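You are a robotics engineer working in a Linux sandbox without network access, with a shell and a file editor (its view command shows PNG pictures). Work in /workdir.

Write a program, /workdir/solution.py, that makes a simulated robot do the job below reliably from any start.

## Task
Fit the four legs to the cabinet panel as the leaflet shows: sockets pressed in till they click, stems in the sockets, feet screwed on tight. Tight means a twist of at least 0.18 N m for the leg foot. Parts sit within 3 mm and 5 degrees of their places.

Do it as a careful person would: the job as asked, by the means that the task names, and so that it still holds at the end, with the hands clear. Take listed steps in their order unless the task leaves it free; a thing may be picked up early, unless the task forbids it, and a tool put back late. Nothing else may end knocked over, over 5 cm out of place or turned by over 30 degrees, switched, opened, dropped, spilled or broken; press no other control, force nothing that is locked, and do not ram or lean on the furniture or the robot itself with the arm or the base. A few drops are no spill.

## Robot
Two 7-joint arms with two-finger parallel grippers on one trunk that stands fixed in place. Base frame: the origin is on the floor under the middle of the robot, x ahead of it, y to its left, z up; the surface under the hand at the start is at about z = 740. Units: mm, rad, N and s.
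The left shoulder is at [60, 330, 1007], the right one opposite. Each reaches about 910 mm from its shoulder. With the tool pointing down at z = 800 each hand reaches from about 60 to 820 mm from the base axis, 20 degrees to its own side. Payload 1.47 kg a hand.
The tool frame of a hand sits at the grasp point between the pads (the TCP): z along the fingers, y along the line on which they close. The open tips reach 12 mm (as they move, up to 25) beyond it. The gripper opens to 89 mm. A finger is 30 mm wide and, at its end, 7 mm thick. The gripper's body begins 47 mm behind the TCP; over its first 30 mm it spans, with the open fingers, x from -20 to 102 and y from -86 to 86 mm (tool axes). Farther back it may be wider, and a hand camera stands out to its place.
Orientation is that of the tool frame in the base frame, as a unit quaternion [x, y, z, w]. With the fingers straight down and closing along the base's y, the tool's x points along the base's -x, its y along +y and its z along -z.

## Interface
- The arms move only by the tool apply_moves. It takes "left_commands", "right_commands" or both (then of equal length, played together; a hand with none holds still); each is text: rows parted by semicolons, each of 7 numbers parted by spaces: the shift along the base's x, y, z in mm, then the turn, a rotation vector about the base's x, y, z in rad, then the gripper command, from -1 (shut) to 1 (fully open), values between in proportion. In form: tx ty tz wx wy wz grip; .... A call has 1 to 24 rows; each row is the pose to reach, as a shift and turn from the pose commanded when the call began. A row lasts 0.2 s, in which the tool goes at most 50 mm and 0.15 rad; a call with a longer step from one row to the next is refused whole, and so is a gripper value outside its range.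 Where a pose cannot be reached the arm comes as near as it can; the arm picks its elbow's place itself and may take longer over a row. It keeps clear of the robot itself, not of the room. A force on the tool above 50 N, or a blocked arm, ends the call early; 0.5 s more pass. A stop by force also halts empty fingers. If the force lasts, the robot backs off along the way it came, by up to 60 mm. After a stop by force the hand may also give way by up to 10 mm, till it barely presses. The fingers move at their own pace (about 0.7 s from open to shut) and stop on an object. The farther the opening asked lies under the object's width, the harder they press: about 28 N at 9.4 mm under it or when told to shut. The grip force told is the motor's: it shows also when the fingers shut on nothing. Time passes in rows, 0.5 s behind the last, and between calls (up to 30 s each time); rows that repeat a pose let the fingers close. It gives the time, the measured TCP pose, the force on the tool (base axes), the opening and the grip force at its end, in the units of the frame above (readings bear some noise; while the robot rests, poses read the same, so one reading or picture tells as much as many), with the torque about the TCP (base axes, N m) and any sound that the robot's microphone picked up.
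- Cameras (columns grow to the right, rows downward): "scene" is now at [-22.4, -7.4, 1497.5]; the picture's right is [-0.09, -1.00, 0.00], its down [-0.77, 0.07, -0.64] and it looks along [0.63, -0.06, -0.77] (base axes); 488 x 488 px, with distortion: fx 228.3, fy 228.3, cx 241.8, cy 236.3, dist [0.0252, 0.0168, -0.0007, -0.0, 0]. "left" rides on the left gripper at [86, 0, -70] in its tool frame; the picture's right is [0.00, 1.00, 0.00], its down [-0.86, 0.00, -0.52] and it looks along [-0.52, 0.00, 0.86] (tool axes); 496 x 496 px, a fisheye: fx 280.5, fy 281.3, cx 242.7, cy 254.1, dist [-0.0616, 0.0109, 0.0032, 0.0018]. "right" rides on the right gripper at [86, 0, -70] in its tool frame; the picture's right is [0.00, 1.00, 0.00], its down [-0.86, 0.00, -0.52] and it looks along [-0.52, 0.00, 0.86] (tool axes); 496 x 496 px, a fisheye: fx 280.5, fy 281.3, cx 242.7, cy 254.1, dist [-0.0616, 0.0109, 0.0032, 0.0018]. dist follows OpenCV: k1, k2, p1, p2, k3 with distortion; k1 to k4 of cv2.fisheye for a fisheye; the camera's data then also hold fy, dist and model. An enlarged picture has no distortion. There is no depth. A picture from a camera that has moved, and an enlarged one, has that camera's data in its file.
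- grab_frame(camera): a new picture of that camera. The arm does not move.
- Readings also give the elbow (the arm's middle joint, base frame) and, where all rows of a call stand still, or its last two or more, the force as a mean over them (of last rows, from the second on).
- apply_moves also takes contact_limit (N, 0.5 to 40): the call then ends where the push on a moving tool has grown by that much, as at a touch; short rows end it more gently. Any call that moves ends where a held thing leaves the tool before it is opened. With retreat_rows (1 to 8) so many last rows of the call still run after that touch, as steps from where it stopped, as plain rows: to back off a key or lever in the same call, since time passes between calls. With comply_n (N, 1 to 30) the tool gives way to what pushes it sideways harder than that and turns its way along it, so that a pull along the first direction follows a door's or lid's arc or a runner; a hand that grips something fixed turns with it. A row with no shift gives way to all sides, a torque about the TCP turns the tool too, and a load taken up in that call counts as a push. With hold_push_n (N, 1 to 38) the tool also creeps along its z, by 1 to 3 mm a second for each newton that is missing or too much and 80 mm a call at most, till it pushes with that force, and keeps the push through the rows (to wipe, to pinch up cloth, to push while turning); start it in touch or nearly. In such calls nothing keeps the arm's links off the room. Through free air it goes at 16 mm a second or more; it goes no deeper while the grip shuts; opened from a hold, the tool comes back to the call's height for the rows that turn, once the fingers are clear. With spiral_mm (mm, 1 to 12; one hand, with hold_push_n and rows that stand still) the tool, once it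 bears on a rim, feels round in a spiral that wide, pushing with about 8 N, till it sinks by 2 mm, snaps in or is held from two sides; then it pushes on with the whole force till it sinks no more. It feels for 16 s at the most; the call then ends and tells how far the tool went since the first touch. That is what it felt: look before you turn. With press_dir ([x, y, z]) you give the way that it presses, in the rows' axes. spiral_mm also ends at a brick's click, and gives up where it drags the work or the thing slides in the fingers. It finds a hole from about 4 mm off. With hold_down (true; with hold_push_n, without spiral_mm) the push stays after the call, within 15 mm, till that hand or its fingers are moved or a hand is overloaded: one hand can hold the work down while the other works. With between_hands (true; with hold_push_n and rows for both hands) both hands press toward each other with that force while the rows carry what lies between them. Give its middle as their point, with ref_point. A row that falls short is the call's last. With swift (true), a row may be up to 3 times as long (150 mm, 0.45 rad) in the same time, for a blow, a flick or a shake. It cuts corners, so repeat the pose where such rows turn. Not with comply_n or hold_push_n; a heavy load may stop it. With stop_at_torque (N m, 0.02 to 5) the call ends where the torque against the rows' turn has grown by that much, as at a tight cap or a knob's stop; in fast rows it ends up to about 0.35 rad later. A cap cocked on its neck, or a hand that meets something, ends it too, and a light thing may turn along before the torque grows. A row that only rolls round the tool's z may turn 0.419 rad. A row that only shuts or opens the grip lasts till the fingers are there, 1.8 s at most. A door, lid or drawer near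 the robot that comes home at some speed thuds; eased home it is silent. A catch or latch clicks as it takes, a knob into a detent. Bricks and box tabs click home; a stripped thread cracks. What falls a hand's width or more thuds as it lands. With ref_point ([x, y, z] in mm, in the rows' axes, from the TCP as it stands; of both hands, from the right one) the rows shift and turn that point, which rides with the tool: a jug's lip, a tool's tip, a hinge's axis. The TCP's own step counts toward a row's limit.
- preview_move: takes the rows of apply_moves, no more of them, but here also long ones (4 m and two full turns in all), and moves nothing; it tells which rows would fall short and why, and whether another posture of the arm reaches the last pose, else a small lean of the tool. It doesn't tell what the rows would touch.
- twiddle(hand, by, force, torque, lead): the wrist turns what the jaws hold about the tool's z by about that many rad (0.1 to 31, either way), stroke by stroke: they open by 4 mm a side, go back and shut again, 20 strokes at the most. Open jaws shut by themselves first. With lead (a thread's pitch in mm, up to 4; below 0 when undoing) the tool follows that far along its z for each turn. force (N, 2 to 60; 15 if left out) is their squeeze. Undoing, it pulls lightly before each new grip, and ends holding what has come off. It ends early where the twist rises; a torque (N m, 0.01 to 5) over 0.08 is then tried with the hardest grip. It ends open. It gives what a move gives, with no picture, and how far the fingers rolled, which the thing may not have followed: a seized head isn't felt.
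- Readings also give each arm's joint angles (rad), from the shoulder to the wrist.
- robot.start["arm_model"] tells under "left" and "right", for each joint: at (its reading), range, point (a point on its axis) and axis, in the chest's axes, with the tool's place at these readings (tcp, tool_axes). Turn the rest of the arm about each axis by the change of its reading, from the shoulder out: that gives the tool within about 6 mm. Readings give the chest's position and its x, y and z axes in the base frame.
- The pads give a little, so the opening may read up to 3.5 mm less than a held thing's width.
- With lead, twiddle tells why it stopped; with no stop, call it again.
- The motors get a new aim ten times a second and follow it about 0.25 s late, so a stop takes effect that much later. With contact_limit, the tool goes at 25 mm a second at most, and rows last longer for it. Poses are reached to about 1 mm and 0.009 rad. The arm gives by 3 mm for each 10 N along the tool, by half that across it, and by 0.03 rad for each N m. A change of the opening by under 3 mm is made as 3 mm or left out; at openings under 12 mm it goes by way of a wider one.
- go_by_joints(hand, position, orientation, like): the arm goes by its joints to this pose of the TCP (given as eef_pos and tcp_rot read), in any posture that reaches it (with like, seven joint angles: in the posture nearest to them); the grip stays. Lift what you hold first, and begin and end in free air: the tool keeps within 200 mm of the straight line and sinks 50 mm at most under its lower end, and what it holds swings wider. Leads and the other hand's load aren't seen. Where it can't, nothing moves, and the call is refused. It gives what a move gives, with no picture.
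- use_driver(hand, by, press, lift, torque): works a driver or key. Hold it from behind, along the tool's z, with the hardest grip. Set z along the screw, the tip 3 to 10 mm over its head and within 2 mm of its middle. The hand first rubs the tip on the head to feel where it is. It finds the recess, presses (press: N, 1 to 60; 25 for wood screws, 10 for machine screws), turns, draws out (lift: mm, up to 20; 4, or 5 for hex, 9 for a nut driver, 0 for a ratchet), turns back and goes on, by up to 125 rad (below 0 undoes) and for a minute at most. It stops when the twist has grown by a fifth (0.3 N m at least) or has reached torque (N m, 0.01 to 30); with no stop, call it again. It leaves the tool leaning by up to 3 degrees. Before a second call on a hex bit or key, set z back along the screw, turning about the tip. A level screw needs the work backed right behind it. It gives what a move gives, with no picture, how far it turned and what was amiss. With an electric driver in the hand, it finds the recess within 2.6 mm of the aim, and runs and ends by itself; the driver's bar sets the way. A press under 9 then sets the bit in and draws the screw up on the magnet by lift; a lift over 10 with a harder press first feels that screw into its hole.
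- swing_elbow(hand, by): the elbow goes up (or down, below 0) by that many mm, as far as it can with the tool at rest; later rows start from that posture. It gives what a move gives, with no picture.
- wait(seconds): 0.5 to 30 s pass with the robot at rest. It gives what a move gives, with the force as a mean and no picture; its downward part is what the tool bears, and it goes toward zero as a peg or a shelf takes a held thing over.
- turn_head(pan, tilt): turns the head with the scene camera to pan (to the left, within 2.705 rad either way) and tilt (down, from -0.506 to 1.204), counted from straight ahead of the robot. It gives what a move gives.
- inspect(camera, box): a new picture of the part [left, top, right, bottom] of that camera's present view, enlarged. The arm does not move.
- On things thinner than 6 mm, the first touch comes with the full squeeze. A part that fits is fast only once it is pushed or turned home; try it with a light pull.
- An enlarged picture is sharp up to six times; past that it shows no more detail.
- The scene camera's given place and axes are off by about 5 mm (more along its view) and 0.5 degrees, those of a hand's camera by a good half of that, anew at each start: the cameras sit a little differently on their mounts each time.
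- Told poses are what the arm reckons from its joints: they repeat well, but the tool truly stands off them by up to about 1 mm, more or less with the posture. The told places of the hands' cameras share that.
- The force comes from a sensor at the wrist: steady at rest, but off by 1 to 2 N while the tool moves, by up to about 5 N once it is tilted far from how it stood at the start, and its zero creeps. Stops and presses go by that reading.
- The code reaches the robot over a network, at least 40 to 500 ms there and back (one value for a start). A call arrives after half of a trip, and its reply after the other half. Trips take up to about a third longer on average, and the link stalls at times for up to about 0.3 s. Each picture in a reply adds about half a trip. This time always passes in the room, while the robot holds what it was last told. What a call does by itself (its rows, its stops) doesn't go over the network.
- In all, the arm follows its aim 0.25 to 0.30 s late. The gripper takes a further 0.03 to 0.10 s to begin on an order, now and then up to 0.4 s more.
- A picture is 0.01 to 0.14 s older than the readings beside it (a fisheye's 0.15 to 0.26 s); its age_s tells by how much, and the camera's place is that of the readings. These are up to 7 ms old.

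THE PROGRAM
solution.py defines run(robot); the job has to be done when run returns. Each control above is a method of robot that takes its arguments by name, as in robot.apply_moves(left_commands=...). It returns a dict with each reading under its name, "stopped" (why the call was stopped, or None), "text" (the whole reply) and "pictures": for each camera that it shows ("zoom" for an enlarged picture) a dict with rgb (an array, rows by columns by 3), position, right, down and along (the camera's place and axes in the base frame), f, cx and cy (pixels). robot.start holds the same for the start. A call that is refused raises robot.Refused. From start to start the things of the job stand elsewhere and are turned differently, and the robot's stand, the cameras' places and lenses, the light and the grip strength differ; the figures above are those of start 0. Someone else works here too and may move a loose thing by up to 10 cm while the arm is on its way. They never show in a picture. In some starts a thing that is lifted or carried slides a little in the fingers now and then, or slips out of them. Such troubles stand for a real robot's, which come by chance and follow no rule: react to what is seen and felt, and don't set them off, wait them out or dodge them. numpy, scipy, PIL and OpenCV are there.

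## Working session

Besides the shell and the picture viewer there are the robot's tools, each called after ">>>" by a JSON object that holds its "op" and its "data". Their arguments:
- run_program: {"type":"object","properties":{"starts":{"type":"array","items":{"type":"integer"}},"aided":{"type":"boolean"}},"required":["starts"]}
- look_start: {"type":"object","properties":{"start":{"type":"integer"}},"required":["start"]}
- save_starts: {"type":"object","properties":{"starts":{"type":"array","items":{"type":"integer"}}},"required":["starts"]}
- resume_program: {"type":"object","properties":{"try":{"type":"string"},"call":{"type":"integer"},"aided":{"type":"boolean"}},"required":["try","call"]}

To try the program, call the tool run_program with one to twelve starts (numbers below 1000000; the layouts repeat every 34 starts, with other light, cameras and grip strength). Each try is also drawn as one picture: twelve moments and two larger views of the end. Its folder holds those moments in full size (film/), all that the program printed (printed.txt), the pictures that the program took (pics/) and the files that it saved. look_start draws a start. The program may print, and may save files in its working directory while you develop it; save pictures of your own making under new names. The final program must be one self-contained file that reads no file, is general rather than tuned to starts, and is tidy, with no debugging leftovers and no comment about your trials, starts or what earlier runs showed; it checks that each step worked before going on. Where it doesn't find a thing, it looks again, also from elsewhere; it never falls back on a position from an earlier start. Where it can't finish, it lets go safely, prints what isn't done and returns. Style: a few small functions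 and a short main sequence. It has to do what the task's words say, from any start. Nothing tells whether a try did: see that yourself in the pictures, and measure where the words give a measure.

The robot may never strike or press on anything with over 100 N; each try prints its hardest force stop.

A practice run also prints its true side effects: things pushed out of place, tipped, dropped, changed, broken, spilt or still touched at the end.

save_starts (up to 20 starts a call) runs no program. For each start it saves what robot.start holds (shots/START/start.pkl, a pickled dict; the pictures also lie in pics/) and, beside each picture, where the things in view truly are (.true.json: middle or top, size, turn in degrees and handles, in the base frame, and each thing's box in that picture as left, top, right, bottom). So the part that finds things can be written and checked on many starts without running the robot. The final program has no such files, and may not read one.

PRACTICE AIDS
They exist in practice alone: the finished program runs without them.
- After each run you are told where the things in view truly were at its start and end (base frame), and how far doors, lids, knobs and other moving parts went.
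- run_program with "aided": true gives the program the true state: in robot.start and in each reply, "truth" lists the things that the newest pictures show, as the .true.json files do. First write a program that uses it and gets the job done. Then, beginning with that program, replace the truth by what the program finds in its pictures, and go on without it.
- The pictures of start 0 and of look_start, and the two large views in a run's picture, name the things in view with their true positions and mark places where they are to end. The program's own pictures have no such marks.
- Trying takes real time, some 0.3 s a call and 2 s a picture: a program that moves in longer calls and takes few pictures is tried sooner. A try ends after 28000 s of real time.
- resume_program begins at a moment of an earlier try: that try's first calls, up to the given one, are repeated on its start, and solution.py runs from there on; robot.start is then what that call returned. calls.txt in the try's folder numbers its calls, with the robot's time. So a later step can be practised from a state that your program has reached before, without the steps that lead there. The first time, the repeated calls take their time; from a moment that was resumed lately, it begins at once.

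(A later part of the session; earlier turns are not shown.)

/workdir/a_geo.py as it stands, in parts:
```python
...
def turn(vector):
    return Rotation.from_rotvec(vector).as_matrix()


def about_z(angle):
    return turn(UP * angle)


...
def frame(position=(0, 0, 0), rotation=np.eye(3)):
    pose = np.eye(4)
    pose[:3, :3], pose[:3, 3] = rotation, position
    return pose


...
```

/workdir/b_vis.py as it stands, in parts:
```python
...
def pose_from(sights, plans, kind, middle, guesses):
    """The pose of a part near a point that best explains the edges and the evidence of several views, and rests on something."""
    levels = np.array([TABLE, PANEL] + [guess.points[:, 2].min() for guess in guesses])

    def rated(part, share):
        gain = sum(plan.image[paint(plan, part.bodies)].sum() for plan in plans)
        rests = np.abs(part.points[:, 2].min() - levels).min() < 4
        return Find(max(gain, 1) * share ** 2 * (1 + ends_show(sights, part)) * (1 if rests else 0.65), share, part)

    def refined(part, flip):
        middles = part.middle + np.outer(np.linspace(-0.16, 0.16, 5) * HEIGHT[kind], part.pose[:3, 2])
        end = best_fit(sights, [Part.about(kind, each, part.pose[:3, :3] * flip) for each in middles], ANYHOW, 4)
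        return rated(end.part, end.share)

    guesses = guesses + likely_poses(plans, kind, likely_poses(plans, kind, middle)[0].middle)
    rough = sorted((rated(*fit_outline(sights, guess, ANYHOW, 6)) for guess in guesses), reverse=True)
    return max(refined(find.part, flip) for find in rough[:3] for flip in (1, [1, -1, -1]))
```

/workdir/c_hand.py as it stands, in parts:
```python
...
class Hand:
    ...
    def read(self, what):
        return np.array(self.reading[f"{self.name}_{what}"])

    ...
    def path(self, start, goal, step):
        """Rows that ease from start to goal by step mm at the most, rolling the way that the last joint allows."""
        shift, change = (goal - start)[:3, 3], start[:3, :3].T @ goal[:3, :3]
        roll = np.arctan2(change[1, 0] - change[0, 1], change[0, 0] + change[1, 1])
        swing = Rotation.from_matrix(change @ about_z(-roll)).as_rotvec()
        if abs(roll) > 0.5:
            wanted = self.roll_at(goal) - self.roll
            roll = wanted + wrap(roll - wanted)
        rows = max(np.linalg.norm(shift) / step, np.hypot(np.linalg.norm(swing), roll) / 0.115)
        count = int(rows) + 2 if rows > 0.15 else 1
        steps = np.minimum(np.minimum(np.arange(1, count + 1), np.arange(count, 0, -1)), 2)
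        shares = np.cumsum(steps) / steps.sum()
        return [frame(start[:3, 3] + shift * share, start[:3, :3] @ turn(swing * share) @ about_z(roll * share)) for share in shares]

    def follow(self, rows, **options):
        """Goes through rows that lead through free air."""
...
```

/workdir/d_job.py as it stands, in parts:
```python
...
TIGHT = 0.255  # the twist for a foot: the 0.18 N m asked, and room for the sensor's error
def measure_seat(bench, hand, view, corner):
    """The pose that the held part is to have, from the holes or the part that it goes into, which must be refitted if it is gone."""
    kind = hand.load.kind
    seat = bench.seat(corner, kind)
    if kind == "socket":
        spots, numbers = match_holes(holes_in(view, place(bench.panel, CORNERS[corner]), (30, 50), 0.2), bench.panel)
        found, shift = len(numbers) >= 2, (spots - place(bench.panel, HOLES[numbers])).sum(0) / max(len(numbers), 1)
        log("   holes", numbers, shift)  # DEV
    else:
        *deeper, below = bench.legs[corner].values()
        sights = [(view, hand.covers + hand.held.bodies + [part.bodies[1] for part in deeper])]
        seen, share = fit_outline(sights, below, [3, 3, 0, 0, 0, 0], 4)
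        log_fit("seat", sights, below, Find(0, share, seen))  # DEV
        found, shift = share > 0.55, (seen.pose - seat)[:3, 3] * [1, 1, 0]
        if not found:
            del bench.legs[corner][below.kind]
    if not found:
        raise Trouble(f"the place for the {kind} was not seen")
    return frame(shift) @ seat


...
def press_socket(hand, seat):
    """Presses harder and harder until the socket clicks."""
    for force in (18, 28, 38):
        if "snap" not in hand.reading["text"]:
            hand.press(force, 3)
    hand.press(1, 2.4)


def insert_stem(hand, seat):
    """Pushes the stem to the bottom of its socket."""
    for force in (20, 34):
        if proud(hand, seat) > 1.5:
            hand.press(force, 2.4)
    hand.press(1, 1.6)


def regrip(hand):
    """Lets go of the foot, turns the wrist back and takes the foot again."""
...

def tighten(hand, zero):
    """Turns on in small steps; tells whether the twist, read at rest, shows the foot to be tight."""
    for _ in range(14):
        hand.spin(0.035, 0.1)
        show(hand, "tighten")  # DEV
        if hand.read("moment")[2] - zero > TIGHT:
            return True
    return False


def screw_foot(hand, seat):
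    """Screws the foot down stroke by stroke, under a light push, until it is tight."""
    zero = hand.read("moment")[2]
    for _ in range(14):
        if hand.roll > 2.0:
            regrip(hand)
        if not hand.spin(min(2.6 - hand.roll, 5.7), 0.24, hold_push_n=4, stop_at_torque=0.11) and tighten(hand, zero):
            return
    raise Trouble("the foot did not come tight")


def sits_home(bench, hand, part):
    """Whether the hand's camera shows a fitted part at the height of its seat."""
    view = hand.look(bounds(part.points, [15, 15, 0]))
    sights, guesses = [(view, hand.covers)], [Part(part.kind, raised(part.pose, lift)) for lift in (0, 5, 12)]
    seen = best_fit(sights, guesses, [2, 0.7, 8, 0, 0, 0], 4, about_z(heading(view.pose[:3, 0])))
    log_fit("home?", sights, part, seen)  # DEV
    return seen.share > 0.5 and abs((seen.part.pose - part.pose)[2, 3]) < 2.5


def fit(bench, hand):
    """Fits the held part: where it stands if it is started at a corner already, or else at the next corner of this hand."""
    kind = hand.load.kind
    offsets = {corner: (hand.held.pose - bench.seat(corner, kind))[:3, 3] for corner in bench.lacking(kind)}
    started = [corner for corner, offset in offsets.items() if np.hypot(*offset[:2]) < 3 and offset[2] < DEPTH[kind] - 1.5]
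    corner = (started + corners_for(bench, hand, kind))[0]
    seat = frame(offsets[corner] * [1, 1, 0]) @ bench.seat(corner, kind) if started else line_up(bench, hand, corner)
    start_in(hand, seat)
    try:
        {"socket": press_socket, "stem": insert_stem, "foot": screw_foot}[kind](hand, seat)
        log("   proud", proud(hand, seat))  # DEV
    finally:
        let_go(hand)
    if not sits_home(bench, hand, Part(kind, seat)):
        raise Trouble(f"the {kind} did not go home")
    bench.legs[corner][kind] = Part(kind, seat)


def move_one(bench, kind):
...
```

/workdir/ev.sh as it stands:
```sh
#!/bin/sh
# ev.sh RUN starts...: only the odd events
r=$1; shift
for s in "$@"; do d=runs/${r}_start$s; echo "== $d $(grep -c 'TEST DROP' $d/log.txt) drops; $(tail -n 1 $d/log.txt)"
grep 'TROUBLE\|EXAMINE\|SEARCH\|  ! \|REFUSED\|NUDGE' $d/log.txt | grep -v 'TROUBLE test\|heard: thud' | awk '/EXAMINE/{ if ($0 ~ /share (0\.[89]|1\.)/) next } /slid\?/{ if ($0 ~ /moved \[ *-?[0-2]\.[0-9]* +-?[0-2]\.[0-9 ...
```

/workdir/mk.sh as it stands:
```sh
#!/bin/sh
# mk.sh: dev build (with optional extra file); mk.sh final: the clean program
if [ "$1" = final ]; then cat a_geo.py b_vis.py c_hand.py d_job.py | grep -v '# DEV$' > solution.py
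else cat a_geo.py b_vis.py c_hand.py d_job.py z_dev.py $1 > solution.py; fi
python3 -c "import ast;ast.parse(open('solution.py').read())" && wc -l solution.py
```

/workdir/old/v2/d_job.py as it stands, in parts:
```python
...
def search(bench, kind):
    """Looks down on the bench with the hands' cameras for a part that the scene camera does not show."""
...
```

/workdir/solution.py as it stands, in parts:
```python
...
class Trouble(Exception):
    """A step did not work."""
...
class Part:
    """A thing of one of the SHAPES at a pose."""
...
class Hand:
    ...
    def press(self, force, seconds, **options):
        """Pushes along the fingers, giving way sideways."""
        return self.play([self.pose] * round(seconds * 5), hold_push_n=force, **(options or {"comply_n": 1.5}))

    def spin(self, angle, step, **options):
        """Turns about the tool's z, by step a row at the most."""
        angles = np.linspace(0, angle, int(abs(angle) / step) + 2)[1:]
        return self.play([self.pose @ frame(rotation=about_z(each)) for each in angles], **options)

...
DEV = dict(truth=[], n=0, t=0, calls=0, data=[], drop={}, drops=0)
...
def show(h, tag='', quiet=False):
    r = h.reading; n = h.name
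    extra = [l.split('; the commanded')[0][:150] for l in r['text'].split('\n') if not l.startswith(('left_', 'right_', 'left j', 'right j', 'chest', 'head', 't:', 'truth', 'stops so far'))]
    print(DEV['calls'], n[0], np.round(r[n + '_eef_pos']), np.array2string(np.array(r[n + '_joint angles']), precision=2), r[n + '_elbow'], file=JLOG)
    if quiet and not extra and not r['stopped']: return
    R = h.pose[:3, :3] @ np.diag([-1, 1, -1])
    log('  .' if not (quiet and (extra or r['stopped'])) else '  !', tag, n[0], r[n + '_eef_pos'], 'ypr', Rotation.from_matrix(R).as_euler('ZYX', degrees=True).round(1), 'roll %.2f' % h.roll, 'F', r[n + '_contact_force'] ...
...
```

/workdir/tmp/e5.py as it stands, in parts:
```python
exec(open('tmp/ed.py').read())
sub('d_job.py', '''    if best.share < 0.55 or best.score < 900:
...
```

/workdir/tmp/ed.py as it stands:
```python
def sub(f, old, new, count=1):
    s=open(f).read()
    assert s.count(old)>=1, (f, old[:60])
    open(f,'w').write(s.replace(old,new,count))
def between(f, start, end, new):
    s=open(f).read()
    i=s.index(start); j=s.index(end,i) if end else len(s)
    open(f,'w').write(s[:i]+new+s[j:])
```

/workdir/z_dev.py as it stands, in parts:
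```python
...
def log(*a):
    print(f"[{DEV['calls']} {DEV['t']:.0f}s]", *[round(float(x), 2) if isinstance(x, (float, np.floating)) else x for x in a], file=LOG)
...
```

>>> {"op": "run_program", "data": {"starts": [69,72,75,78,80,121], "aided": true}}

```text
start 69: the program ran to its end; ended at 1430 s after 571 calls; force stops 0; side effects: none; picture: runs/027_start69/film.png
truly, at the start (base frame, mm): leg stem middle [437.0, -99.0, 790.0], turned -170.0 degrees; leg stem middle [701.0, -506.0, 790.0], turned -170.0 degrees; leg stem middle [874.0, -339.0, 790.0], turned -155.0 degrees; leg stem middle [777.0, -198.0, 790.0], turned 130.0 degrees; leg socket middle [608.0, 228.0, 757.0], turned 48.0 degrees; leg foot middle [775.0, -300.0, 755.0], turned 38.0 degrees; leg socket middle [479.0, 232.0, 757.0], turned 115.0 degrees; leg foot middle [526.0, -492.0, 755.0], turned 162.0 degrees; leg socket middle [755.0, 209.0, 757.0], turned -64.0 degrees; leg foot middle [671.0, -390.0, 755.0], turned -52.0 degrees; leg socket middle [691.0, 372.0, 757.0], turned 123.0 degrees; leg foot middle [533.0, -374.0, 755.0], turned -82.0 degrees
truly, at the end (base frame, mm): leg stem middle [690.0, 90.0, 825.0], turned -153.0 degrees; leg stem middle [690.0, -190.0, 825.0], turned -151.0 degrees; leg stem middle [540.0, 90.0, 825.0], turned -93.0 degrees; leg stem middle [540.0, -190.0, 825.0], turned 147.0 degrees; leg socket middle [690.0, 90.0, 778.0], turned 90.0 degrees; leg foot middle [540.0, 90.0, 875.0], turned 47.0 degrees; leg socket middle [690.0, -190.0, 778.0], turned 90.0 degrees; leg foot middle [690.0, 90.0, 875.0], turned 155.0 degrees; leg socket middle [540.0, -190.0, 778.0], turned 90.0 degrees; leg foot middle [540.0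, -190.0, 875.0], turned -28.0 degrees; leg socket middle [540.0, 90.0, 778.0], turned 90.0 degrees; leg foot middle [690.0, -190.0, 875.0], turned -60.0 degrees
Trying again: the socket did not go in.
Trying again: the left hand was stopped: stopped in row 6 (left hand): the held thing left the tool; the commanded pose is now the measured one.
Trying again: the foot has slid in the fingers.

start 72: the program ran to its end; ended at 1290 s after 521 calls; force stops 0; side effects: none; picture: runs/027_start72/film.png
truly, at the start (base frame, mm): leg stem middle [450.0, 22.0, 790.0], turned 128.0 degrees; leg stem middle [621.0, -459.0, 790.0], turned 152.0 degrees; leg stem middle [740.0, -246.0, 790.0], turned -12.0 degrees; leg stem middle [612.0, -330.0, 790.0], turned -20.0 degrees; leg socket middle [671.0, 363.0, 757.0], turned 49.0 degrees; leg foot middle [609.0, -255.0, 755.0], turned 92.0 degrees; leg socket middle [461.0, 357.0, 757.0], turned 107.0 degrees; leg foot middle [465.0, -251.0, 755.0], turned -9.0 degrees; leg socket middle [568.0, 372.0, 757.0], turned 41.0 degrees; leg foot middle [810.0, -239.0, 755.0], turned -22.0 degrees; leg socket middle [626.0, 542.0, 757.0], turned 97.0 degrees; leg foot middle [792.0, -401.0, 755.0], turned 135.0 degrees
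truly, at the end (base frame, mm): leg stem middle [690.0, 190.0, 825.0], turned 148.0 degrees; leg stem middle [540.0, 190.0, 825.0], turned -153.0 degrees; leg stem middle [690.0, -90.0, 825.0], turned 27.0 degrees; leg stem middle [540.0, -90.0, 825.0], turned 28.0 degrees; leg socket middle [540.0, 190.0, 778.0], turned 90.0 degrees; leg foot middle [690.0, -90.0, 875.0], turned 117.0 degrees; leg socket middle [690.0, 190.0, 778.0], turned 90.0 degrees; leg foot middle [690.0, 190.0, 875.0], turned 51.0 degrees; leg socket middle [540.0, -90.0, 778.0], turned 90.0 degrees; leg foot middle [540.0, -90.0, 875.0], turned -31.0 degrees; leg socket middle [690.0, -90.0, 778.0], turned 90.0 degrees; leg foot middle [540.0, 190.0, 875.0], turned 35.0 degrees
Trying again: the stem did not go in.

start 75: the program ran to its end; ended at 1407 s after 659 calls; force stops 0; side effects: none; picture: runs/027_start75/film.png
truly, at the start (base frame, mm): leg stem middle [430.0, -146.0, 790.0], turned 78.0 degrees; leg stem middle [490.0, -503.0, 790.0], turned -87.0 degrees; leg stem middle [668.0, -279.0, 790.0], turned 88.0 degrees; leg stem middle [810.0, -295.0, 790.0], turned 141.0 degrees; leg socket middle [654.0, 212.0, 757.0], turned -172.0 degrees; leg foot middle [452.0, -314.0, 755.0], turned -90.0 degrees; leg socket middle [552.0, 436.0, 757.0], turned -17.0 degrees; leg foot middle [673.0, -501.0, 755.0], turned -168.0 degrees; leg socket middle [709.0, 308.0, 757.0], turned -145.0 degrees; leg foot middle [781.0, -392.0, 755.0], turned 101.0 degrees; leg socket middle [535.0, 296.0, 757.0], turned 149.0 degrees; leg foot middle [546.0, -354.0, 755.0], turned -139.0 degrees
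truly, at the end (base frame, mm): leg stem middle [690.0, 90.0, 825.0], turned 88.0 degrees; leg stem middle [540.0, -190.0, 825.0], turned -33.0 degrees; leg stem middle [690.0, -190.0, 825.0], turned 90.0 degrees; leg stem middle [540.0, 90.0, 825.0], turned -153.0 degrees; leg socket middle [690.0, 90.0, 778.0], turned -90.0 degrees; leg foot middle [690.0, -190.0, 875.0], turned -73.0 degrees; leg socket middle [540.0, -190.0, 778.0], turned -90.0 degrees; leg foot middle [540.0, 90.0, 875.0], turned -107.0 degrees; leg socket middle [540.0, 90.0, 778.0], turned -90.0 degrees; leg foot middle [689.0, 90.0, 875.0], turned 132.0 degrees; leg socket middle [690.0, -190.0, 778.0], turned 90.0 degrees; leg foot middle [540.0, -190.0, 875.0], turned -116.0 degrees
Trying again: the grip missed the socket.
Trying again: the socket did not go in.
Trying again: the right hand was stopped: stopped in row 6 (right hand): the held thing left the tool; the commanded pose is now the measured one.
Trying again: the right hand was stopped: stopped in row 12 (right hand): the held thing left the tool; the commanded pose is now the measured one.

start 78: the program ran to its end; ended at 1102 s after 475 calls; force stops 0; side effects: none; picture: runs/027_start78/film.png
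truly, at the start (base frame, mm): leg stem middle [823.0, -19.0, 790.0], turned 14.0 degrees; leg stem middle [625.0, -54.0, 790.0], turned 113.0 degrees; leg stem middle [632.0, -137.0, 790.0], turned -41.0 degrees; leg stem middle [774.0, -209.0, 790.0], turned -162.0 degrees; leg socket middle [443.0, 446.0, 757.0], turned 114.0 degrees; leg foot middle [434.0, 10.0, 755.0], turned 79.0 degrees; leg socket middle [450.0, 595.0, 757.0], turned 141.0 degrees; leg foot middle [530.0, -65.0, 755.0], turned -10.0 degrees; leg socket middle [579.0, 547.0, 757.0], turned -129.0 degrees; leg foot middle [585.0, -217.0, 755.0], turned -115.0 degrees; leg socket middle [618.0, 655.0, 757.0], turned -176.0 degrees; leg foot middle [446.0, 227.0, 755.0], turned 68.0 degrees
truly, at the end (base frame, mm): leg stem middle [540.0, 390.0, 825.0], turned 89.0 degrees; leg stem middle [690.0, 390.0, 825.0], turned 149.0 degrees; leg stem middle [540.0, 110.0, 825.0], turned -33.0 degrees; leg stem middle [690.0, 110.0, 825.0], turned -93.0 degrees; leg socket middle [690.0, 390.0, 778.0], turned 90.0 degrees; leg foot middle [540.0, 390.0, 875.0], turned 121.0 degrees; leg socket middle [690.0, 110.0, 778.0], turned 90.0 degrees; leg foot middle [690.0, 110.0, 875.0], turned 24.0 degrees; leg socket middle [540.0, 390.0, 778.0], turned -90.0 degrees; leg foot middle [540.0, 110.0, 875.0], turned -83.0 degrees; leg socket middle [540.0, 110.0, 778.0], turned 90.0 degrees; leg foot middle [689.0, 390.0, 875.0], turned 81.0 degrees

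start 80: the program ran to its end; ended at 1406 s after 606 calls; force stops 0; side effects: none; picture: runs/027_start80/film.png
truly, at the start (base frame, mm): leg stem middle [714.0, -393.0, 790.0], turned 12.0 degrees; leg stem middle [490.0, -424.0, 790.0], turned -87.0 degrees; leg stem middle [770.0, -459.0, 790.0], turned -105.0 degrees; leg stem middle [648.0, -292.0, 790.0], turned -41.0 degrees; leg socket middle [485.0, 224.0, 757.0], turned 32.0 degrees; leg foot middle [450.0, -240.0, 755.0], turned 99.0 degrees; leg socket middle [521.0, 392.0, 757.0], turned 149.0 degrees; leg foot middle [555.0, -537.0, 755.0], turned -177.0 degrees; leg socket middle [671.0, 294.0, 757.0], turned 93.0 degrees; leg foot middle [870.0, -305.0, 755.0], turned -119.0 degrees; leg socket middle [595.0, 259.0, 757.0], turned 87.0 degrees; leg foot middle [589.0, -402.0, 755.0], turned 145.0 degrees
truly, at the end (base frame, mm): leg stem middle [540.0, -190.0, 825.0], turned 27.0 degrees; leg stem middle [540.0, 90.0, 825.0], turned -33.0 degrees; leg stem middle [690.0, 90.0, 825.0], turned -33.0 degrees; leg stem middle [690.0, -190.0, 825.0], turned -33.0 degrees; leg socket middle [690.0, -190.0, 778.0], turned -90.0 degrees; leg foot middle [690.0, 90.0, 875.0], turned 86.0 degrees; leg socket middle [540.0, -190.0, 778.0], turned 90.0 degrees; leg foot middle [540.0, -190.0, 875.0], turned -123.0 degrees; leg socket middle [540.0, 90.0, 778.0], turned 90.0 degrees; leg foot middle [540.0, 90.0, 875.0], turned 143.0 degrees; leg socket middle [690.0, 90.0, 778.0], turned 90.0 degrees; leg foot middle [690.0, -190.0, 875.0], turned 180.0 degrees
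Trying again: the socket did not go in.
Trying again: the grip missed the socket.
Trying again: the right hand was stopped: stopped in row 15 (right hand): the held thing left the tool; the commanded pose is now the measured one.

start 121: the program ran to its end; ended at 1187 s after 531 calls; force stops 0; side effects: none; picture: runs/027_start121/film.png
truly, at the start (base frame, mm): leg stem middle [464.0, 241.0, 790.0], turned 2.0 degrees; leg stem middle [575.0, -24.0, 790.0], turned 1.0 degrees; leg stem middle [835.0, 25.0, 790.0], turned -26.0 degrees; leg stem middle [826.0, -108.0, 790.0], turned 129.0 degrees; leg socket middle [472.0, 523.0, 757.0], turned 155.0 degrees; leg foot middle [462.0, -74.0, 755.0], turned 85.0 degrees; leg socket middle [475.0, 620.0, 757.0], turned -149.0 degrees; leg foot middle [594.0, -222.0, 755.0], turned -106.0 degrees; leg socket middle [719.0, 546.0, 757.0], turned 21.0 degrees; leg foot middle [570.0, -119.0, 755.0], turned -99.0 degrees; leg socket middle [610.0, 572.0, 757.0], turned 132.0 degrees; leg foot middle [439.0, 129.0, 755.0], turned -63.0 degrees; cabinet leg leaflet middle [919.0, 344.0, 873.0], turned -77.0 degrees
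truly, at the end (base frame, mm): leg stem middle [690.0, 390.0, 825.0], turned 27.0 degrees; leg stem middle [540.0, 110.0, 825.0], turned 30.0 degrees; leg stem middle [540.0, 390.0, 825.0], turned -33.0 degrees; leg stem middle [690.0, 110.0, 825.0], turned 87.0 degrees; leg socket middle [690.0, 390.0, 778.0], turned 90.0 degrees; leg foot middle [540.0, 390.0, 875.0], turned 143.0 degrees; leg socket middle [540.0, 110.0, 778.0], turned 90.0 degrees; leg foot middle [540.0, 110.0, 875.0], turned -69.0 degrees; leg socket middle [690.0, 110.0, 778.0], turned 90.0 degrees; leg foot middle [690.0, 110.0, 875.0], turned -71.0 degrees; leg socket middle [540.0, 390.0, 778.0], turned 90.0 degrees; leg foot middle [690.0, 390.0, 875.0], turned 114.0 degrees
Trying again: the left hand was stopped: stopped in row 10 (left hand): the held thing left the tool; the commanded pose is now the measured one.
Trying again: the socket did not go in.
```

```bash
cd /workdir && cat > tmp/dr2.py <<'EOF'
import glob,re,sys
n=0;starts=0;withdrop=0
for f in sorted(glob.glob('runs/0[12]*/log.txt')):
    if f[5:8]<sys.argv[1]: continue
    L=open(f).read().split('\n'); starts+=1; had=False
    for i,l in enumerate(L):
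        if 'left the tool' in l and '  ! ' in l or 'slipped out' in l:
            mv=[x for x in L[:i] if 'MOVE' in x][-1]; gr=[x for x in L[:i] if 'gripped' in x][-1]
            sv=[x for x in L[i:] if 'SURVEY' in x][:1]
            t=lambda x:int(re.search(r' (\d+)s\]',x).group(1))
            pos=re.search(r'[lr] (\[[^]]*\])',l); row=re.search(r'row (\d+)',l); 
            print(f[5:17],' '.join(mv.split()[3:5]),mv.split()[-1],'from',re.search(r'[lr] (\[[^]]*\])',gr).group(1),'at',pos and pos.group(1),'row',row and row.group(1),re.search(r'play (\d+)',l).group(1) if 'play' in l else '','dt',t(l)-t(gr),'->',re.sub("[()']",'',sv[0].split('unknown:')[-1])[:70] if sv else '')
            n+=1; had=True
    withdrop+=had
print(starts,withdrop,n)
EOF
python3 tmp/dr2.py 018
```

```text
020_start1/l left foot fit from [614.5, -29.0, 798.8] at [651.6, 30.6, 900.4] row 10 18 dt 3 -> [441 901s] SURVEY 55 loose 1 all 12 foo [633  14 796] t90 1411/0.80 | 
021_start13/ right foot fit from [615.0, -440.5, 768.5] at [557.9, -210.8, 897.5] row 23 24 dt 6 -> [593 1297s] SURVEY 75 loose 1 all 12 foo [ 549 -360  755] t180 1563/1.
021_start2/l right socket fit from [467.2, 251.5, 781.2] at [521.8, 143.8, 833.6] row 12 24 dt 4 -> [52 107s] SURVEY 3 loose 12 all 12 soc [500 177 758] t0 1360/0.74 | tr
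021_start2/l right stem fit from [648.7, -325.2, 810.5] at [639.2, -207.7, 856.3] row 8 16 dt 8 -> [305 583s] SURVEY 35 loose 8 all 12 ste [ 666 -272  757] t90 1997/0.85
023_start40/ left foot fit from [616.4, -9.4, 798.3] at [591.8, 59.4, 832.4] row 10 23 dt 3 ->  [foo, [572.0, 55.0, 785.0], 0]
025_start42/ right foot relay from [625.9, -291.0, 781.5] at [649.9, -269.6, 813.2] row 21 24 dt 5 ->  [foo, [555.0, -360.0, 755.0], 0, foo, [636.0, -204.0, 755.0], 180]
025_start42/ right foot relay from [643.9, -211.6, 781.7] at [644.7, -211.9, 841.7] row 6 24 dt 2 ->  [foo, [555.0, -360.0, 755.0], 0, foo, [634.0, -193.0, 755.0], 180]
025_start42/ left foot relay from [609.1, 86.4, 805.3] at [620.5, 343.7, 846.9] row 24 24 dt 7 -> 
025_start77/ right socket fit from [614.0, 40.8, 811.7] at [621.5, 34.1, 831.8] row 6 21 dt 2 ->  [soc, [618.0, 39.0, 787.0], 0]
025_start81/ left socket fit from [712.5, 289.7, 782.0] at [702.5, 223.7, 830.1] row 9 17 dt 3 ->  [soc, [709.0, 266.0, 757.0], 0]
026_start68/ left socket relay from [542.1, 441.2, 767.2] at [582.9, 196.5, 819.1] row 21 24 dt 6 ->  [soc, [575.0, 240.0, 757.0], 0]
026_start68/ right foot fit from [735.0, -342.7, 768.1] at [648.7, -275.4, 884.6] row 13 24 dt 4 ->  [foo, [654.0, -349.0, 762.0], 65]
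026_start84/ left socket fit from [568.0, 299.7, 781.9] at [548.0, 149.0, 833.6] row 16 21 dt 4 ->  [soc, [543.0, 211.0, 759.0], 35]
027_start121 left socket fit from [610.7, 572.4, 781.6] at [580.8, 495.2, 838.0] row 10 20 dt 3 ->  [soc, [593.0, 525.0, 757.0], 0]
027_start69/ left socket fit from [616.3, 9.3, 812.1] at [599.2, 27.9, 831.3] row 6 14 dt 2 ->  [soc, [616.0, 10.0, 787.0], 0]
027_start75/ right socket fit from [614.7, 11.6, 811.3] at [606.7, -9.7, 832.1] row 6 20 dt 2 ->  [soc, [615.0, 3.0, 787.0], 0]
027_start75/ right foot relay from [778.9, -390.9, 773.2] at [729.4, -283.9, 900.6] row 12 24 dt 4 ->  [foo, [836.0, -272.0, 755.0], 180]
027_start80/ right foot relay from [865.9, -305.0, 773.4] at [709.8, -322.0, 805.9] row 15 23 dt 4 ->  [foo, [813.0, -258.0, 755.0], 180]
74 13 18
```

```bash
cd /workdir && ./ev.sh 027 69 72 75 78 80 121 | grep -v 'TEST LATE' | cut -c1-170 | head -50
```

```text
== runs/027_start69 0 drops; [571 1429s] END 1315 s real fitted 12
[101 257s] TROUBLE the socket did not go in
[103 258s]   ! slid? 11 socket [539.3  88.6 812.1] moved [ -0.4  -0.1 -17.5] tilt 1.0 share 0.99 score 15.0 err [0.3 0.6 0.1] true tilt 0
[112 283s] REFUSED swing
[125 310s]   ! play 14  l [599.2, 27.9, 831.3] ypr [156.9  -0.   -0.2] roll -0.10 F [-0.3, -0.2, 0.3] M [0.01, -0.04, -0.02] gap 0.0 22.7 ['stopped in row 6 (left hand): 
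[125 310s] TROUBLE the left hand was stopped: stopped in row 6 (left hand): the held thing left the tool; the commanded pose is now the measured one
[438 1079s]   ! slid? 57 foot [540.6  88.6 922.4] moved [ -0.5  -1.2 -18.1] tilt 4.1 share 1.00 score 10.4 err [ 0.6 -0.4  0.4] true tilt 5
[438 1079s] TROUBLE the foot has slid in the fingers
== runs/027_start72 0 drops; [521 1289s] END 1180 s real fitted 12
[187 436s] TROUBLE the stem did not go in
[189 437s]   ! slid? 25 stem [689.9 -88.2 860.1] moved [ -0.6  -1.1 -21.9] tilt 1.9 share 0.95 score 8.5 err [-0.1 -0.2  0.1] true tilt 3
== runs/027_start75 0 drops; [659 1406s] END 1341 s real fitted 12
[67 132s] TROUBLE the grip missed the socket
[146 311s] TROUBLE the socket did not go in
[148 312s]   ! slid? 16 socket [ 687.1 -189.   809. ] moved [ -1.2  -0.6 -11.8] tilt 1.1 share 1.00 score 16.9 err [-0.9  1.  -0. ] true tilt 1
[210 437s]   ! play 20  r [606.7, -9.7, 832.1] ypr [-151.4    0.1    0. ] roll 0.03 F [-0.1, 0.1, 0.2] M [0.01, -0.01, 0.0] gap 0.0 22.8 ['stopped in row 6 (right hand): 
[210 437s] TROUBLE the right hand was stopped: stopped in row 6 (right hand): the held thing left the tool; the commanded pose is now the measured one
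[350 708s]   ! slid? 47 stem [539.7  90.3 898.2] moved [-1.  -0.   3.3] tilt 3.7 share 0.79 score 6.5 err [-2.3  0.3  3.2] true tilt 0
[382 781s]   ! slid? 55 foot [ 690.4 -190.3  888.3] moved [ -0.1  -0.3 -16.3] tilt 1.1 share 0.99 score 10.4 err [-0.6  0.7  1.3] true tilt 1
[530 1119s]   ! play 24  r [729.4, -283.9, 900.6] ypr [-172.     6.2   -0. ] roll -0.07 F [0.0, 0.4, -0.1] M [-0.02, -0.02, 0.0] gap 7.5 2.7 ['stopped in row 12 (right ha
[530 1119s] TROUBLE the right hand was stopped: stopped in row 12 (right hand): the held thing left the tool; the commanded pose is now the measured one
[598 1260s]   ! slid? 73 foot [ 556.  -110.3  835.6] moved [ 1.  -0.4 -4.4] tilt 2.0 share 0.92 score 9.6 err [ 1.  -1.3 -3.4] true tilt 0
== runs/027_start78 0 drops; [475 1101s] END 1051 s real fitted 12
[329 736s]   ! slid? 45 foot [541.8 388.  888.2] moved [ -0.2   0.4 -16. ] tilt 0.7 share 0.97 score 10.3 err [-0.2 -1.   1.2] true tilt 1
== runs/027_start80 0 drops; [606 1406s] END 1291 s real fitted 12
[81 182s] TROUBLE the socket did not go in
[83 184s]   ! slid? 8 socket [690.7  89.9 816.3] moved [-0.4 -0.  -5.7] tilt 1.8 share 1.00 score 16.7 err [-0.3 -0.1 -0.7] true tilt 1
[145 320s] TROUBLE the grip missed the socket
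[432 970s]   ! slid? 55 foot [ 540.  -189.   930.9] moved [ 0.   0.  -9.1] tilt 0.6 share 1.00 score 10.8 err [1.  0.  0.9] true tilt 0
[478 1092s]   ! play 23  r [709.8, -322.0, 805.9] ypr [-150.7   24.4    0.3] roll -0.72 F [-0.2, -0.1, -0.1] M [0.01, -0.04, -0.02] gap 0.0 23.1 ['stopped in row 15 (righ
[478 1092s] TROUBLE the right hand was stopped: stopped in row 15 (right hand): the held thing left the tool; the commanded pose is now the measured one
== runs/027_start121 0 drops; [531 1187s] END 1111 s real fitted 12
[69 146s]   ! play 20  l [580.8, 495.2, 838.0] ypr [-155.     0.3   -0.2] roll -0.17 F [-0.2, 0.4, -0.1] M [-0.05, -0.04, 0.0] gap 0.0 23.1 ['stopped in row 10 (left hand
[69 146s] TROUBLE the left hand was stopped: stopped in row 10 (left hand): the held thing left the tool; the commanded pose is now the measured one
[107 232s] TROUBLE the socket did not go in
[109 234s]   ! slid? 11 socket [541.8 390.3 815.5] moved [ -0.7  -0.8 -20.6] tilt 2.6 share 1.00 score 15.1 err [-0.2  0.3 -0.5] true tilt 2
[493 1092s]   ! slid? 62 foot [540.6 108.8 888.1] moved [-0.1  0.4 -8. ] tilt 0.9 share 0.99 score 10.9 err [-0.4 -0.2  1.1] true tilt 1
```

```bash
cd /workdir && grep -c REFUSED runs/02[3-7]_*/log.txt | grep -v ':0'; n=$(grep -n 'REFUSED' runs/027_start69/log.txt | head -1 | cut -d: -f1); sed -n "$((n-5)),$((n+4))p" runs/027_start69/log.txt | cut -c1-200; grep -E '^(108|109|110|111|112|113|114|115|116) ' runs/027_start69/joints.txt; sed -n '108,116p' runs/027_start69/calls.txt | cut -c1-200
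```

```text
runs/025_start42/log.txt:1
runs/025_start52/log.txt:1
runs/025_start81/log.txt:1
runs/026_start73/log.txt:1
runs/026_start87/log.txt:1
runs/027_start69/log.txt:1
[103 258s]   ! slid? 11 socket [539.3  88.6 812.1] moved [ -0.4  -0.1 -17.5] tilt 1.0 share 0.99 score 15.0 err [0.3 0.6 0.1] true tilt 0
[106 268s]    held 12 socket [616.   10.5 842.6] moved [ 0.1 -0.   0.3] tilt 0.7 share 1.00 score 16.0 err [ 0.   0.5 -0.4] true tilt 1
[107 275s]   . play 24 {'contact_limit': 2.5} l [615.5, 9.0, 818.1] ypr [150.3  -0.   -0.1] roll -0.06 F [0.0, -0.2, 0.0] M [0.02, -0.01, 0.0] gap 38.4 28.5 
[108 277s]   . play 17 {'contact_limit': 2.5} l [616.2, 8.7, 811.4] ypr [150.3   0.1  -0.1] roll -0.06 F [0.3, -0.2, 0.6] M [0.0, 0.03, -0.02] gap 38.4 28.2 ['stopped in row 6 (left hand): the force o
[108 277s]    lowered to -0.01
[112 283s] REFUSED swing
[116 288s] SURVEY 13 loose 10 all 12 | unknown: 
[116 288s] MOVE left socket [616.4   9.6 787.5] fit
[120 299s]    loose 14 socket [616.4   9.1 787.5] moved [-0.  -0.4 -0. ] tilt 0.0 share 0.99 score 18.6 err [0.4 0.1 0.5] true tilt 0
[120 299s]    grip lean 0 slope -0 pitch -0 roll -0.0 gap 42/64 slack 80 tips at [-0.  0. 18.]
108 l [616.   9. 811.] [ 0.45  0.76  0.11  1.41 -0.09  0.98  0.06] [273.2, 222.1, 1184.8]
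109 l [616.   9. 811.] [ 0.45  0.76  0.11  1.41 -0.09  0.98  0.06] [273.2, 222.1, 1184.8]
110 l [615.   8. 881.] [ 0.44  0.67  0.12  1.34 -0.08  1.13  0.05] [259.0, 229.0, 1204.0]
111 l [616.   9. 976.] [ 0.45  0.63  0.12  1.14 -0.07  1.37  0.04] [251.0, 231.0, 1213.1]
113 l [ 200.  620. 1030.] [-0.1  -0.8  -0.73  2.33 -0.5   1.48 -1.56] [-125.0, 346.1, 1239.9]
108 277.0 s apply_moves
109 278.6 s apply_moves
110 280.9 s apply_moves
111 282.7 s apply_moves
112 288.5 s apply_moves
113 288.9 s inspect
114 289.6 s inspect
115 290.3 s inspect
116 295.0 s go_by_joints
```

```bash
cd /workdir && grep -h 'snap' runs/02[3-7]_*/log.txt | grep -o "hold_push_n': [0-9]*" | sort | uniq -c; grep -h 'home?.* socket' runs/02[3-7]_*/log.txt | wc -l; python3 - <<'EOF'
import glob,re,numpy as np
tw=[];noclick=[]
for f in sorted(glob.glob('/workdir/runs/02[3-7]_*/log.txt')):
    L=open(f).read().split('\n')
    last=0
    for i,l in enumerate(L):
        if 'MOVE' in l: last=i
        if 'home?' in l and ' socket' in l and not any('snap' in x for x in L[last:i]): noclick.append((f[14:26],i))
        if 'home?' in l and ' foot' in l:
            M=lambda x:float(re.search(r'M \[([^]]*)\]',x).group(1).split(',')[2])
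            t=[x for x in L[last:i] if 'tighten' in x]; z=[x for x in L[last:i] if 'gripped' in x or 'lined up' in x]
            tw.append((M(t[-1])-M(z[-1]),M(t[-1])))
tw=np.array(tw); print('noclick',noclick); print(len(tw),np.sort(tw[:,0])[[0,1,2,3,-3,-2,-1]],np.sort(tw[:,1])[[0,1,2,3,-3,-2,-1]])
EOF
grep -h 'heard' runs/02[3-7]_*/log.txt | grep -o "heard: [a-z ,]*" | sort | uniq -c
```

```text
     50 hold_push_n': 18
     95 hold_push_n': 28
     14 hold_push_n': 38
159
noclick []
139 [0.23 0.24 0.25 0.25 0.33 0.33 0.33] [0.22 0.23 0.24 0.24 0.33 0.33 0.34]
    159 heard: snap
      5 heard: thud
      2 heard: thud, thud
```

```bash
cd /workdir && for f in runs/02[0-7]_*/log.txt; do echo $(grep 'snap' $f | grep -o "hold_push_n': [0-9]*" | awk '{print $2}' | sort | tr '\n' ' '); done | sort | uniq -c; grep -l "hold_push_n': 38.*snap" runs/02[3-7]_*/log.txt | head -3 | while read f; do grep -B2 -m1 "hold_push_n': 38.*snap" $f | cut -c1-190; done
```

```text
      4 18 18 18 28
      2 18 18 18 38
      1 18 18 28
      7 18 18 28 28
      4 18 18 28 38
      1 18 28 28
     13 18 28 28 28
     10 18 28 28 38
      2 28 28 28
      8 28 28 28 28
     10 28 28 28 38
      1 28 28 38
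      1 28 38
      6 38 38 38 38
[95 187s]   . play 15 {'hold_push_n': 18, 'comply_n': 1.5} l [688.0, 9.2, 805.5] ypr [-179.9    0.5   -0.3] roll -0.59 F [-1.3, 0.9, 18.2] M [-0.06, 0.0, -0.03] gap 38.4 27.7 
[96 190s]   . play 15 {'hold_push_n': 28, 'comply_n': 1.5} l [687.9, 9.2, 804.1] ypr [180.    0.9  -0.2] roll -0.59 F [-1.1, 0.8, 27.6] M [-0.05, -0.06, -0.04] gap 38.4 27.4 
[97 194s]   . play 15 {'hold_push_n': 38, 'comply_n': 1.5} l [688.1, 9.2, 798.9] ypr [-179.9    0.8    0.1] roll -0.59 F [-2.1, 0.4, 1.2] M [-0.02, -0.06, 0.09] gap 38.4 28.1 ['heard: snap',
[74 173s]   . play 15 {'hold_push_n': 18, 'comply_n': 1.5} l [539.1, 190.1, 807.4] ypr [-180.     0.6    0.3] roll -0.29 F [-0.7, 0.4, 18.5] M [-0.13, 0.11, 0.01] gap 38.3 28.2 
[75 177s]   . play 15 {'hold_push_n': 28, 'comply_n': 1.5} l [538.7, 190.1, 806.1] ypr [-179.9    0.9    0.2] roll -0.29 F [-0.1, 1.2, 28.1] M [-0.01, 0.07, 0.0] gap 38.3 28.3 
[76 181s]   . play 15 {'hold_push_n': 38, 'comply_n': 1.5} l [539.0, 190.1, 799.5] ypr [180.   1.   0.] roll -0.30 F [0.0, 0.9, 36.8] M [0.05, 0.13, 0.11] gap 38.3 27.9 ['heard: snap']
[53 116s]   . play 15 {'hold_push_n': 18, 'comply_n': 1.5} l [690.0, 391.7, 806.6] ypr [-179.5    0.     0. ] roll 0.04 F [-1.0, -0.2, 16.7] M [0.08, -0.02, 0.03] gap 38.4 27.3 
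[54 120s]   . play 15 {'hold_push_n': 28, 'comply_n': 1.5} l [689.5, 391.5, 805.2] ypr [-179.7    0.8   -0.1] roll 0.04 F [-1.2, -0.2, 28.5] M [0.08, 0.0, -0.01] gap 38.4 28.3 
[55 124s]   . play 15 {'hold_push_n': 38, 'comply_n': 1.5} l [690.0, 391.8, 800.2] ypr [-179.9    0.1    0.1] roll 0.05 F [1.1, -0.5, 37.8] M [0.29, 0.46, 0.26] gap 38.4 27.3 ['heard: snap']
```

```bash
cd /workdir && cat > tmp/e6.py <<'EOF'
exec(open('tmp/ed.py').read())
sub('d_job.py', '''            hand.press(force, 3)
    hand.press(1, 2.4)
''', '''            hand.press(force, 3)
    clicked = "snap" in hand.reading["text"]
    hand.press(1, 2.4)
    return "pressed in till it clicked" if clicked else "pressed in, with no click heard"
''')
sub('d_job.py', '''    hand.press(1, 1.6)
''', '''    hand.press(1, 1.6)
    return "pushed into its socket"
''')
between('d_job.py', 'def tighten(hand, zero):', 'def sits_home', '''def tighten(hand, zero):
    """Turns on in small steps until the twist, read at rest, shows the foot to be tight; returns the last twist."""
    for _ in range(14):
        hand.spin(0.035, 0.1)
        show(hand, "tighten")  # DEV
        twist = hand.read("moment")[2] - zero
        if twist > TIGHT:
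            break
    return twist


def screw_foot(hand, seat):
    """Screws the foot down stroke by stroke, under a light push, until it is tight."""
    zero = hand.read("moment")[2]
    for _ in range(14):
        if hand.roll > 2.0:
            regrip(hand)
        turned_freely = hand.spin(min(2.6 - hand.roll, 5.7), 0.24, hold_push_n=4, stop_at_torque=0.11)
        if not turned_freely and (twist := tighten(hand, zero)) > TIGHT:
            return f"screwed on with {twist:.2f} N m"
    raise Trouble("the foot did not come tight")


''')
sub('d_job.py', '''        {"socket": press_socket, "stem": insert_stem, "foot": screw_foot}[kind](hand, seat)
''', '''        outcome = {"socket": press_socket, "stem": insert_stem, "foot": screw_foot}[kind](hand, seat)
''')
sub('d_job.py', '''    bench.legs[corner][kind] = Part(kind, seat)
''', '''    bench.legs[corner][kind] = Part(kind, seat)
    print(f"Leg {corner + 1}: {kind} {outcome}.")
''')
sub('d_job.py', '''    """The pose that the held part is to have, from the holes or the part that it goes into, which must be refitted if it is gone."""''',
'''    """The pose that the held part is to have, from the holes or the part below it, which counts as lacking if it is gone."""''')
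sub('b_vis.py', '''    """The pose of a part near a point that best explains the edges and the evidence of several views, and rests on something."""''',
'''    """The pose of a part at rest near a point that best explains the edges and the evidence of several views."""''')
EOF
python3 tmp/e6.py && ./mk.sh final && awk 'length>130{print FILENAME": "FNR": "length}' solution.py; grep -n 'DEV\|log(\|log_\|show(\|open(\|truth\|pickle' solution.py; python3 -m pyflakes solution.py 2>&1 | head; python3 - <<'EOF'
import ast,re
s=open('/workdir/solution.py').read(); t=ast.parse(s)
names=[n.name for n in ast.walk(t) if isinstance(n,(ast.FunctionDef,ast.ClassDef))]+[x.id for n in t.body if isinstance(n,ast.Assign) for x in n.targets if isinstance(x,ast.Name)]
print('unused:',[n for n in names if len(re.findall(r'\b'+n+r'\b',s))<2 and not n.startswith('__')])
print(sorted(((n.end_lineno-n.lineno+1,n.name) for n in ast.walk(t) if isinstance(n,ast.FunctionDef)),reverse=True)[:6])
EOF
```

```text
1422 solution.py
solution.py: 714: 133
400:def ends_show(sights, part):
417:        return Find(length ** 0.5 * share ** 2 * (1 + ends_show(sights, part)), share, part)
587:        return Find(max(gain, 1) * share ** 2 * (1 + ends_show(sights, part)) * (1 if rests else 0.65), share, part)
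python3.13: No module named pyflakes
unused: ['run']
[(22, 'pick_up'), (19, 'survey'), (19, 'choose_move'), (19, 'calibrate'), (17, 'pose_from'), (17, 'measure_seat')]
```

```bash
cd /workdir && cat > tmp/e7.py <<'EOF'
exec(open('tmp/ed.py').read())
sub('c_hand.py', '''        shares = np.cumsum(steps) / steps.sum()
        return [frame(start[:3, 3] + shift * share, start[:3, :3] @ turn(swing * share) @ about_z(roll * share)) for share in shares]
''', '''        return [frame(start[:3, 3] + shift * share, start[:3, :3] @ turn(swing * share) @ about_z(roll * share))
                for share in np.cumsum(steps) / steps.sum()]
''')
EOF
python3 tmp/e7.py && ./mk.sh final && awk 'length>130' solution.py | wc -l && mkdir -p old/v6 && cp a_geo.py b_vis.py c_hand.py d_job.py z_dev.py solution.py old/v6/ && md5sum solution.py && python3 - <<'EOF'
# every global name that the final file uses must exist
import dis,builtins,types
ns={}; code=compile(open('/workdir/solution.py').read(),'s','exec'); exec(code,ns)
def walk(c):
    yield c
    for k in c.co_consts:
        if isinstance(k,types.CodeType): yield from walk(k)
print({i.argval for c in walk(code) for i in dis.get_instructions(c) if i.opname=='LOAD_GLOBAL' and i.argval not in ns and not hasattr(builtins,i.argval)})
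EOF
sed -n '/^def measure_seat/,$p' solution.py
```

```text
1422 solution.py
0
2da7f7e81d538d752c3651d0b81e6404  solution.py
set()
def measure_seat(bench, hand, view, corner):
    """The pose that the held part is to have, from the holes or the part below it, which counts as lacking if it is gone."""
    kind = hand.load.kind
    seat = bench.seat(corner, kind)
    if kind == "socket":
        spots, numbers = match_holes(holes_in(view, place(bench.panel, CORNERS[corner]), (30, 50), 0.2), bench.panel)
        found, shift = len(numbers) >= 2, (spots - place(bench.panel, HOLES[numbers])).sum(0) / max(len(numbers), 1)
    else:
        *deeper, below = bench.legs[corner].values()
        sights = [(view, hand.covers + hand.held.bodies + [part.bodies[1] for part in deeper])]
        seen, share = fit_outline(sights, below, [3, 3, 0, 0, 0, 0], 4)
        found, shift = share > 0.55, (seen.pose - seat)[:3, 3] * [1, 1, 0]
        if not found:
            del bench.legs[corner][below.kind]
    if not found:
        raise Trouble(f"the place for the {kind} was not seen")
    return frame(shift) @ seat


def tool_over(hand, seat):
    """The pose of the tool, fingers down, that puts the held part at its seat with the wrist well within its range."""
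    yaw = heading(seat[:3, 3] - hand.shoulder) + np.pi
    yaw += wrap(heading(seat[:3, 0]) - heading(tool_axes(yaw) @ hand.load.pose[:3, 0]), SYMMETRY[hand.load.kind])
    return frame(seat[:3, 3] - tool_axes(yaw) @ hand.load.pose[:3, 3], tool_axes(yaw))


def line_up(bench, hand, corner):
    """Brings the held part to just over its place, or into touch with it; returns its pose when fitted."""
    kind = hand.load.kind
    seat = bench.seat(corner, kind)
    bench.carry(hand, hand.within_reach(raised(tool_over(hand, seat), DEPTH[kind] + 50)))
    round_seat = place(seat, box([-42, -30, -SEAT[kind] * 0.4], [42, 30, DEPTH[kind]]))
    view = hand.look(np.vstack([bounds(hand.held.points, [8, 8, 0]), round_seat]))
    if not measure_load(hand, view):
        raise Trouble(f"the {kind} has slid in the fingers")
    seat = measure_seat(bench, hand, view, corner)
    goal = raised(tool_over(hand, seat), DEPTH[kind] + 3)
    hand.move(hand.within_reach(raised(goal, 12)))
    hand.creep(goal)
    check_hold(hand)
    return seat


def proud(hand, seat):
    """How far the held part stands above its seat."""
    return (hand.held.pose - seat)[2, 3]


def start_in(hand, seat):
    """Lowers the held part into its place with a light push, and feels round if it bears on the rim.

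    A foot that is still straight stays where it bears: it may have caught the thread, and would pull the stem out.
    """
    kind = hand.load.kind
    force, on_rim = STARTING_PUSH[kind], DEPTH[kind] - 0.7
    hand.press(force, 2.6)
    if proud(hand, seat) > on_rim:
        hand.press(force + 2, 1, spiral_mm=3)
    check_hold(hand)
    if proud(hand, seat) > on_rim and not (kind == "foot" and measure_load(hand, view_load(hand))):
        hand.move(hand.within_reach(raised(hand.pose, 35)), step=10)
        raise Trouble(f"the {kind} did not go in")


def press_socket(hand, seat):
    """Presses harder and harder until the socket clicks."""
    for force in (18, 28, 38):
        if "snap" not in hand.reading["text"]:
            hand.press(force, 3)
    clicked = "snap" in hand.reading["text"]
    hand.press(1, 2.4)
    return "pressed in till it clicked" if clicked else "pressed in, with no click heard"


def insert_stem(hand, seat):
    """Pushes the stem to the bottom of its socket."""
    for force in (20, 34):
        if proud(hand, seat) > 1.5:
            hand.press(force, 2.4)
    hand.press(1, 1.6)
    return "pushed into its socket"


def regrip(hand):
    """Lets go of the foot, turns the wrist back and takes the foot again."""
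    hand.press(1, 0.8)
    hand.grip(hand.grasp.gap + 14)
    hand.spin(-2.85 - hand.roll, 0.41)
    hand.grip(0)
    check_hold(hand)


def tighten(hand, zero):
    """Turns on in small steps until the twist, read at rest, shows the foot to be tight; returns the last twist."""
    for _ in range(14):
        hand.spin(0.035, 0.1)
        twist = hand.read("moment")[2] - zero
        if twist > TIGHT:
            break
    return twist


def screw_foot(hand, seat):
    """Screws the foot down stroke by stroke, under a light push, until it is tight."""
    zero = hand.read("moment")[2]
    for _ in range(14):
        if hand.roll > 2.0:
            regrip(hand)
        turned_freely = hand.spin(min(2.6 - hand.roll, 5.7), 0.24, hold_push_n=4, stop_at_torque=0.11)
        if not turned_freely and (twist := tighten(hand, zero)) > TIGHT:
            return f"screwed on with {twist:.2f} N m"
    raise Trouble("the foot did not come tight")


def sits_home(bench, hand, part):
    """Whether the hand's camera shows a fitted part at the height of its seat."""
    view = hand.look(bounds(part.points, [15, 15, 0]))
    sights, guesses = [(view, hand.covers)], [Part(part.kind, raised(part.pose, lift)) for lift in (0, 5, 12)]
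    seen = best_fit(sights, guesses, [2, 0.7, 8, 0, 0, 0], 4, about_z(heading(view.pose[:3, 0])))
    return seen.share > 0.5 and abs((seen.part.pose - part.pose)[2, 3]) < 2.5


def fit(bench, hand):
    """Fits the held part: where it stands if it is started at a corner already, or else at the next corner of this hand."""
    kind = hand.load.kind
    offsets = {corner: (hand.held.pose - bench.seat(corner, kind))[:3, 3] for corner in bench.lacking(kind)}
    started = [corner for corner, offset in offsets.items() if np.hypot(*offset[:2]) < 3 and offset[2] < DEPTH[kind] - 1.5]
    corner = (started + corners_for(bench, hand, kind))[0]
    seat = frame(offsets[corner] * [1, 1, 0]) @ bench.seat(corner, kind) if started else line_up(bench, hand, corner)
    start_in(hand, seat)
    try:
        outcome = {"socket": press_socket, "stem": insert_stem, "foot": screw_foot}[kind](hand, seat)
    finally:
        let_go(hand)
    if not sits_home(bench, hand, Part(kind, seat)):
        raise Trouble(f"the {kind} did not go home")
    bench.legs[corner][kind] = Part(kind, seat)
    print(f"Leg {corner + 1}: {kind} {outcome}.")


def move_one(bench, kind):
    """Fits one more part of a kind, or sets one down so that it can be fitted: more upright, or in reach of the other hand."""
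    hand, part, for_fitting = choose_move(bench, kind)
    pick_up(bench, hand, part, for_fitting)
    if for_fitting:
        fit(bench, hand)
    else:
        set_down(bench, hand)


def free_hands(bench, put=set_down):
    """After a trouble: sets down a part that is still held, and opens the fingers."""
    for hand in bench.hands:
        if hand.load and hand.holding:
            measure_load(hand, view_load(hand))
            put(bench, hand)
        elif hand.grasp:
            let_go(hand)


def fit_kind(bench, kind):
    """Looks at the bench anew and fits the parts of a kind that are lacking."""
    free_hands(bench)
    survey(bench)
    for _ in range(16):
        move_one(bench, kind)
        if not bench.lacking(kind):
            return
    raise Trouble(f"a {kind} could not be brought to its place")


def fit_all(bench):
    """Works through the kinds in their order, and gives up only when a trouble keeps coming back with no part gained."""
    setbacks = []
    while kinds := [kind for kind in SEAT if bench.lacking(kind)]:
        try:
            fit_kind(bench, kinds[0])
        except Trouble as trouble:
            setbacks.append((str(trouble), sum(map(len, bench.legs))))
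            if setbacks.count(setbacks[-1]) > 5 or len(setbacks) > 30:
                raise
            print(f"Trying again: {trouble}.")


def withdraw(bench):
    """Sets down whatever is held, if need be right where the hand is, and takes both hands clear."""
    for put in (set_down, lower, lower):
        try:
            free_hands(bench, put)
            return bench.park()
        except Trouble as trouble:
            print(f"The hands are not clear yet: {trouble}.")


def run(robot):
    bench = Bench(robot)
    try:
        take_bearings(bench)
        fit_all(bench)
    except Trouble as trouble:
        print(f"Not done: {trouble}. Still to fit:", ", ".join(f"{len(bench.lacking(kind))} x {kind}" for kind in SEAT))
    finally:
        withdraw(bench)
```

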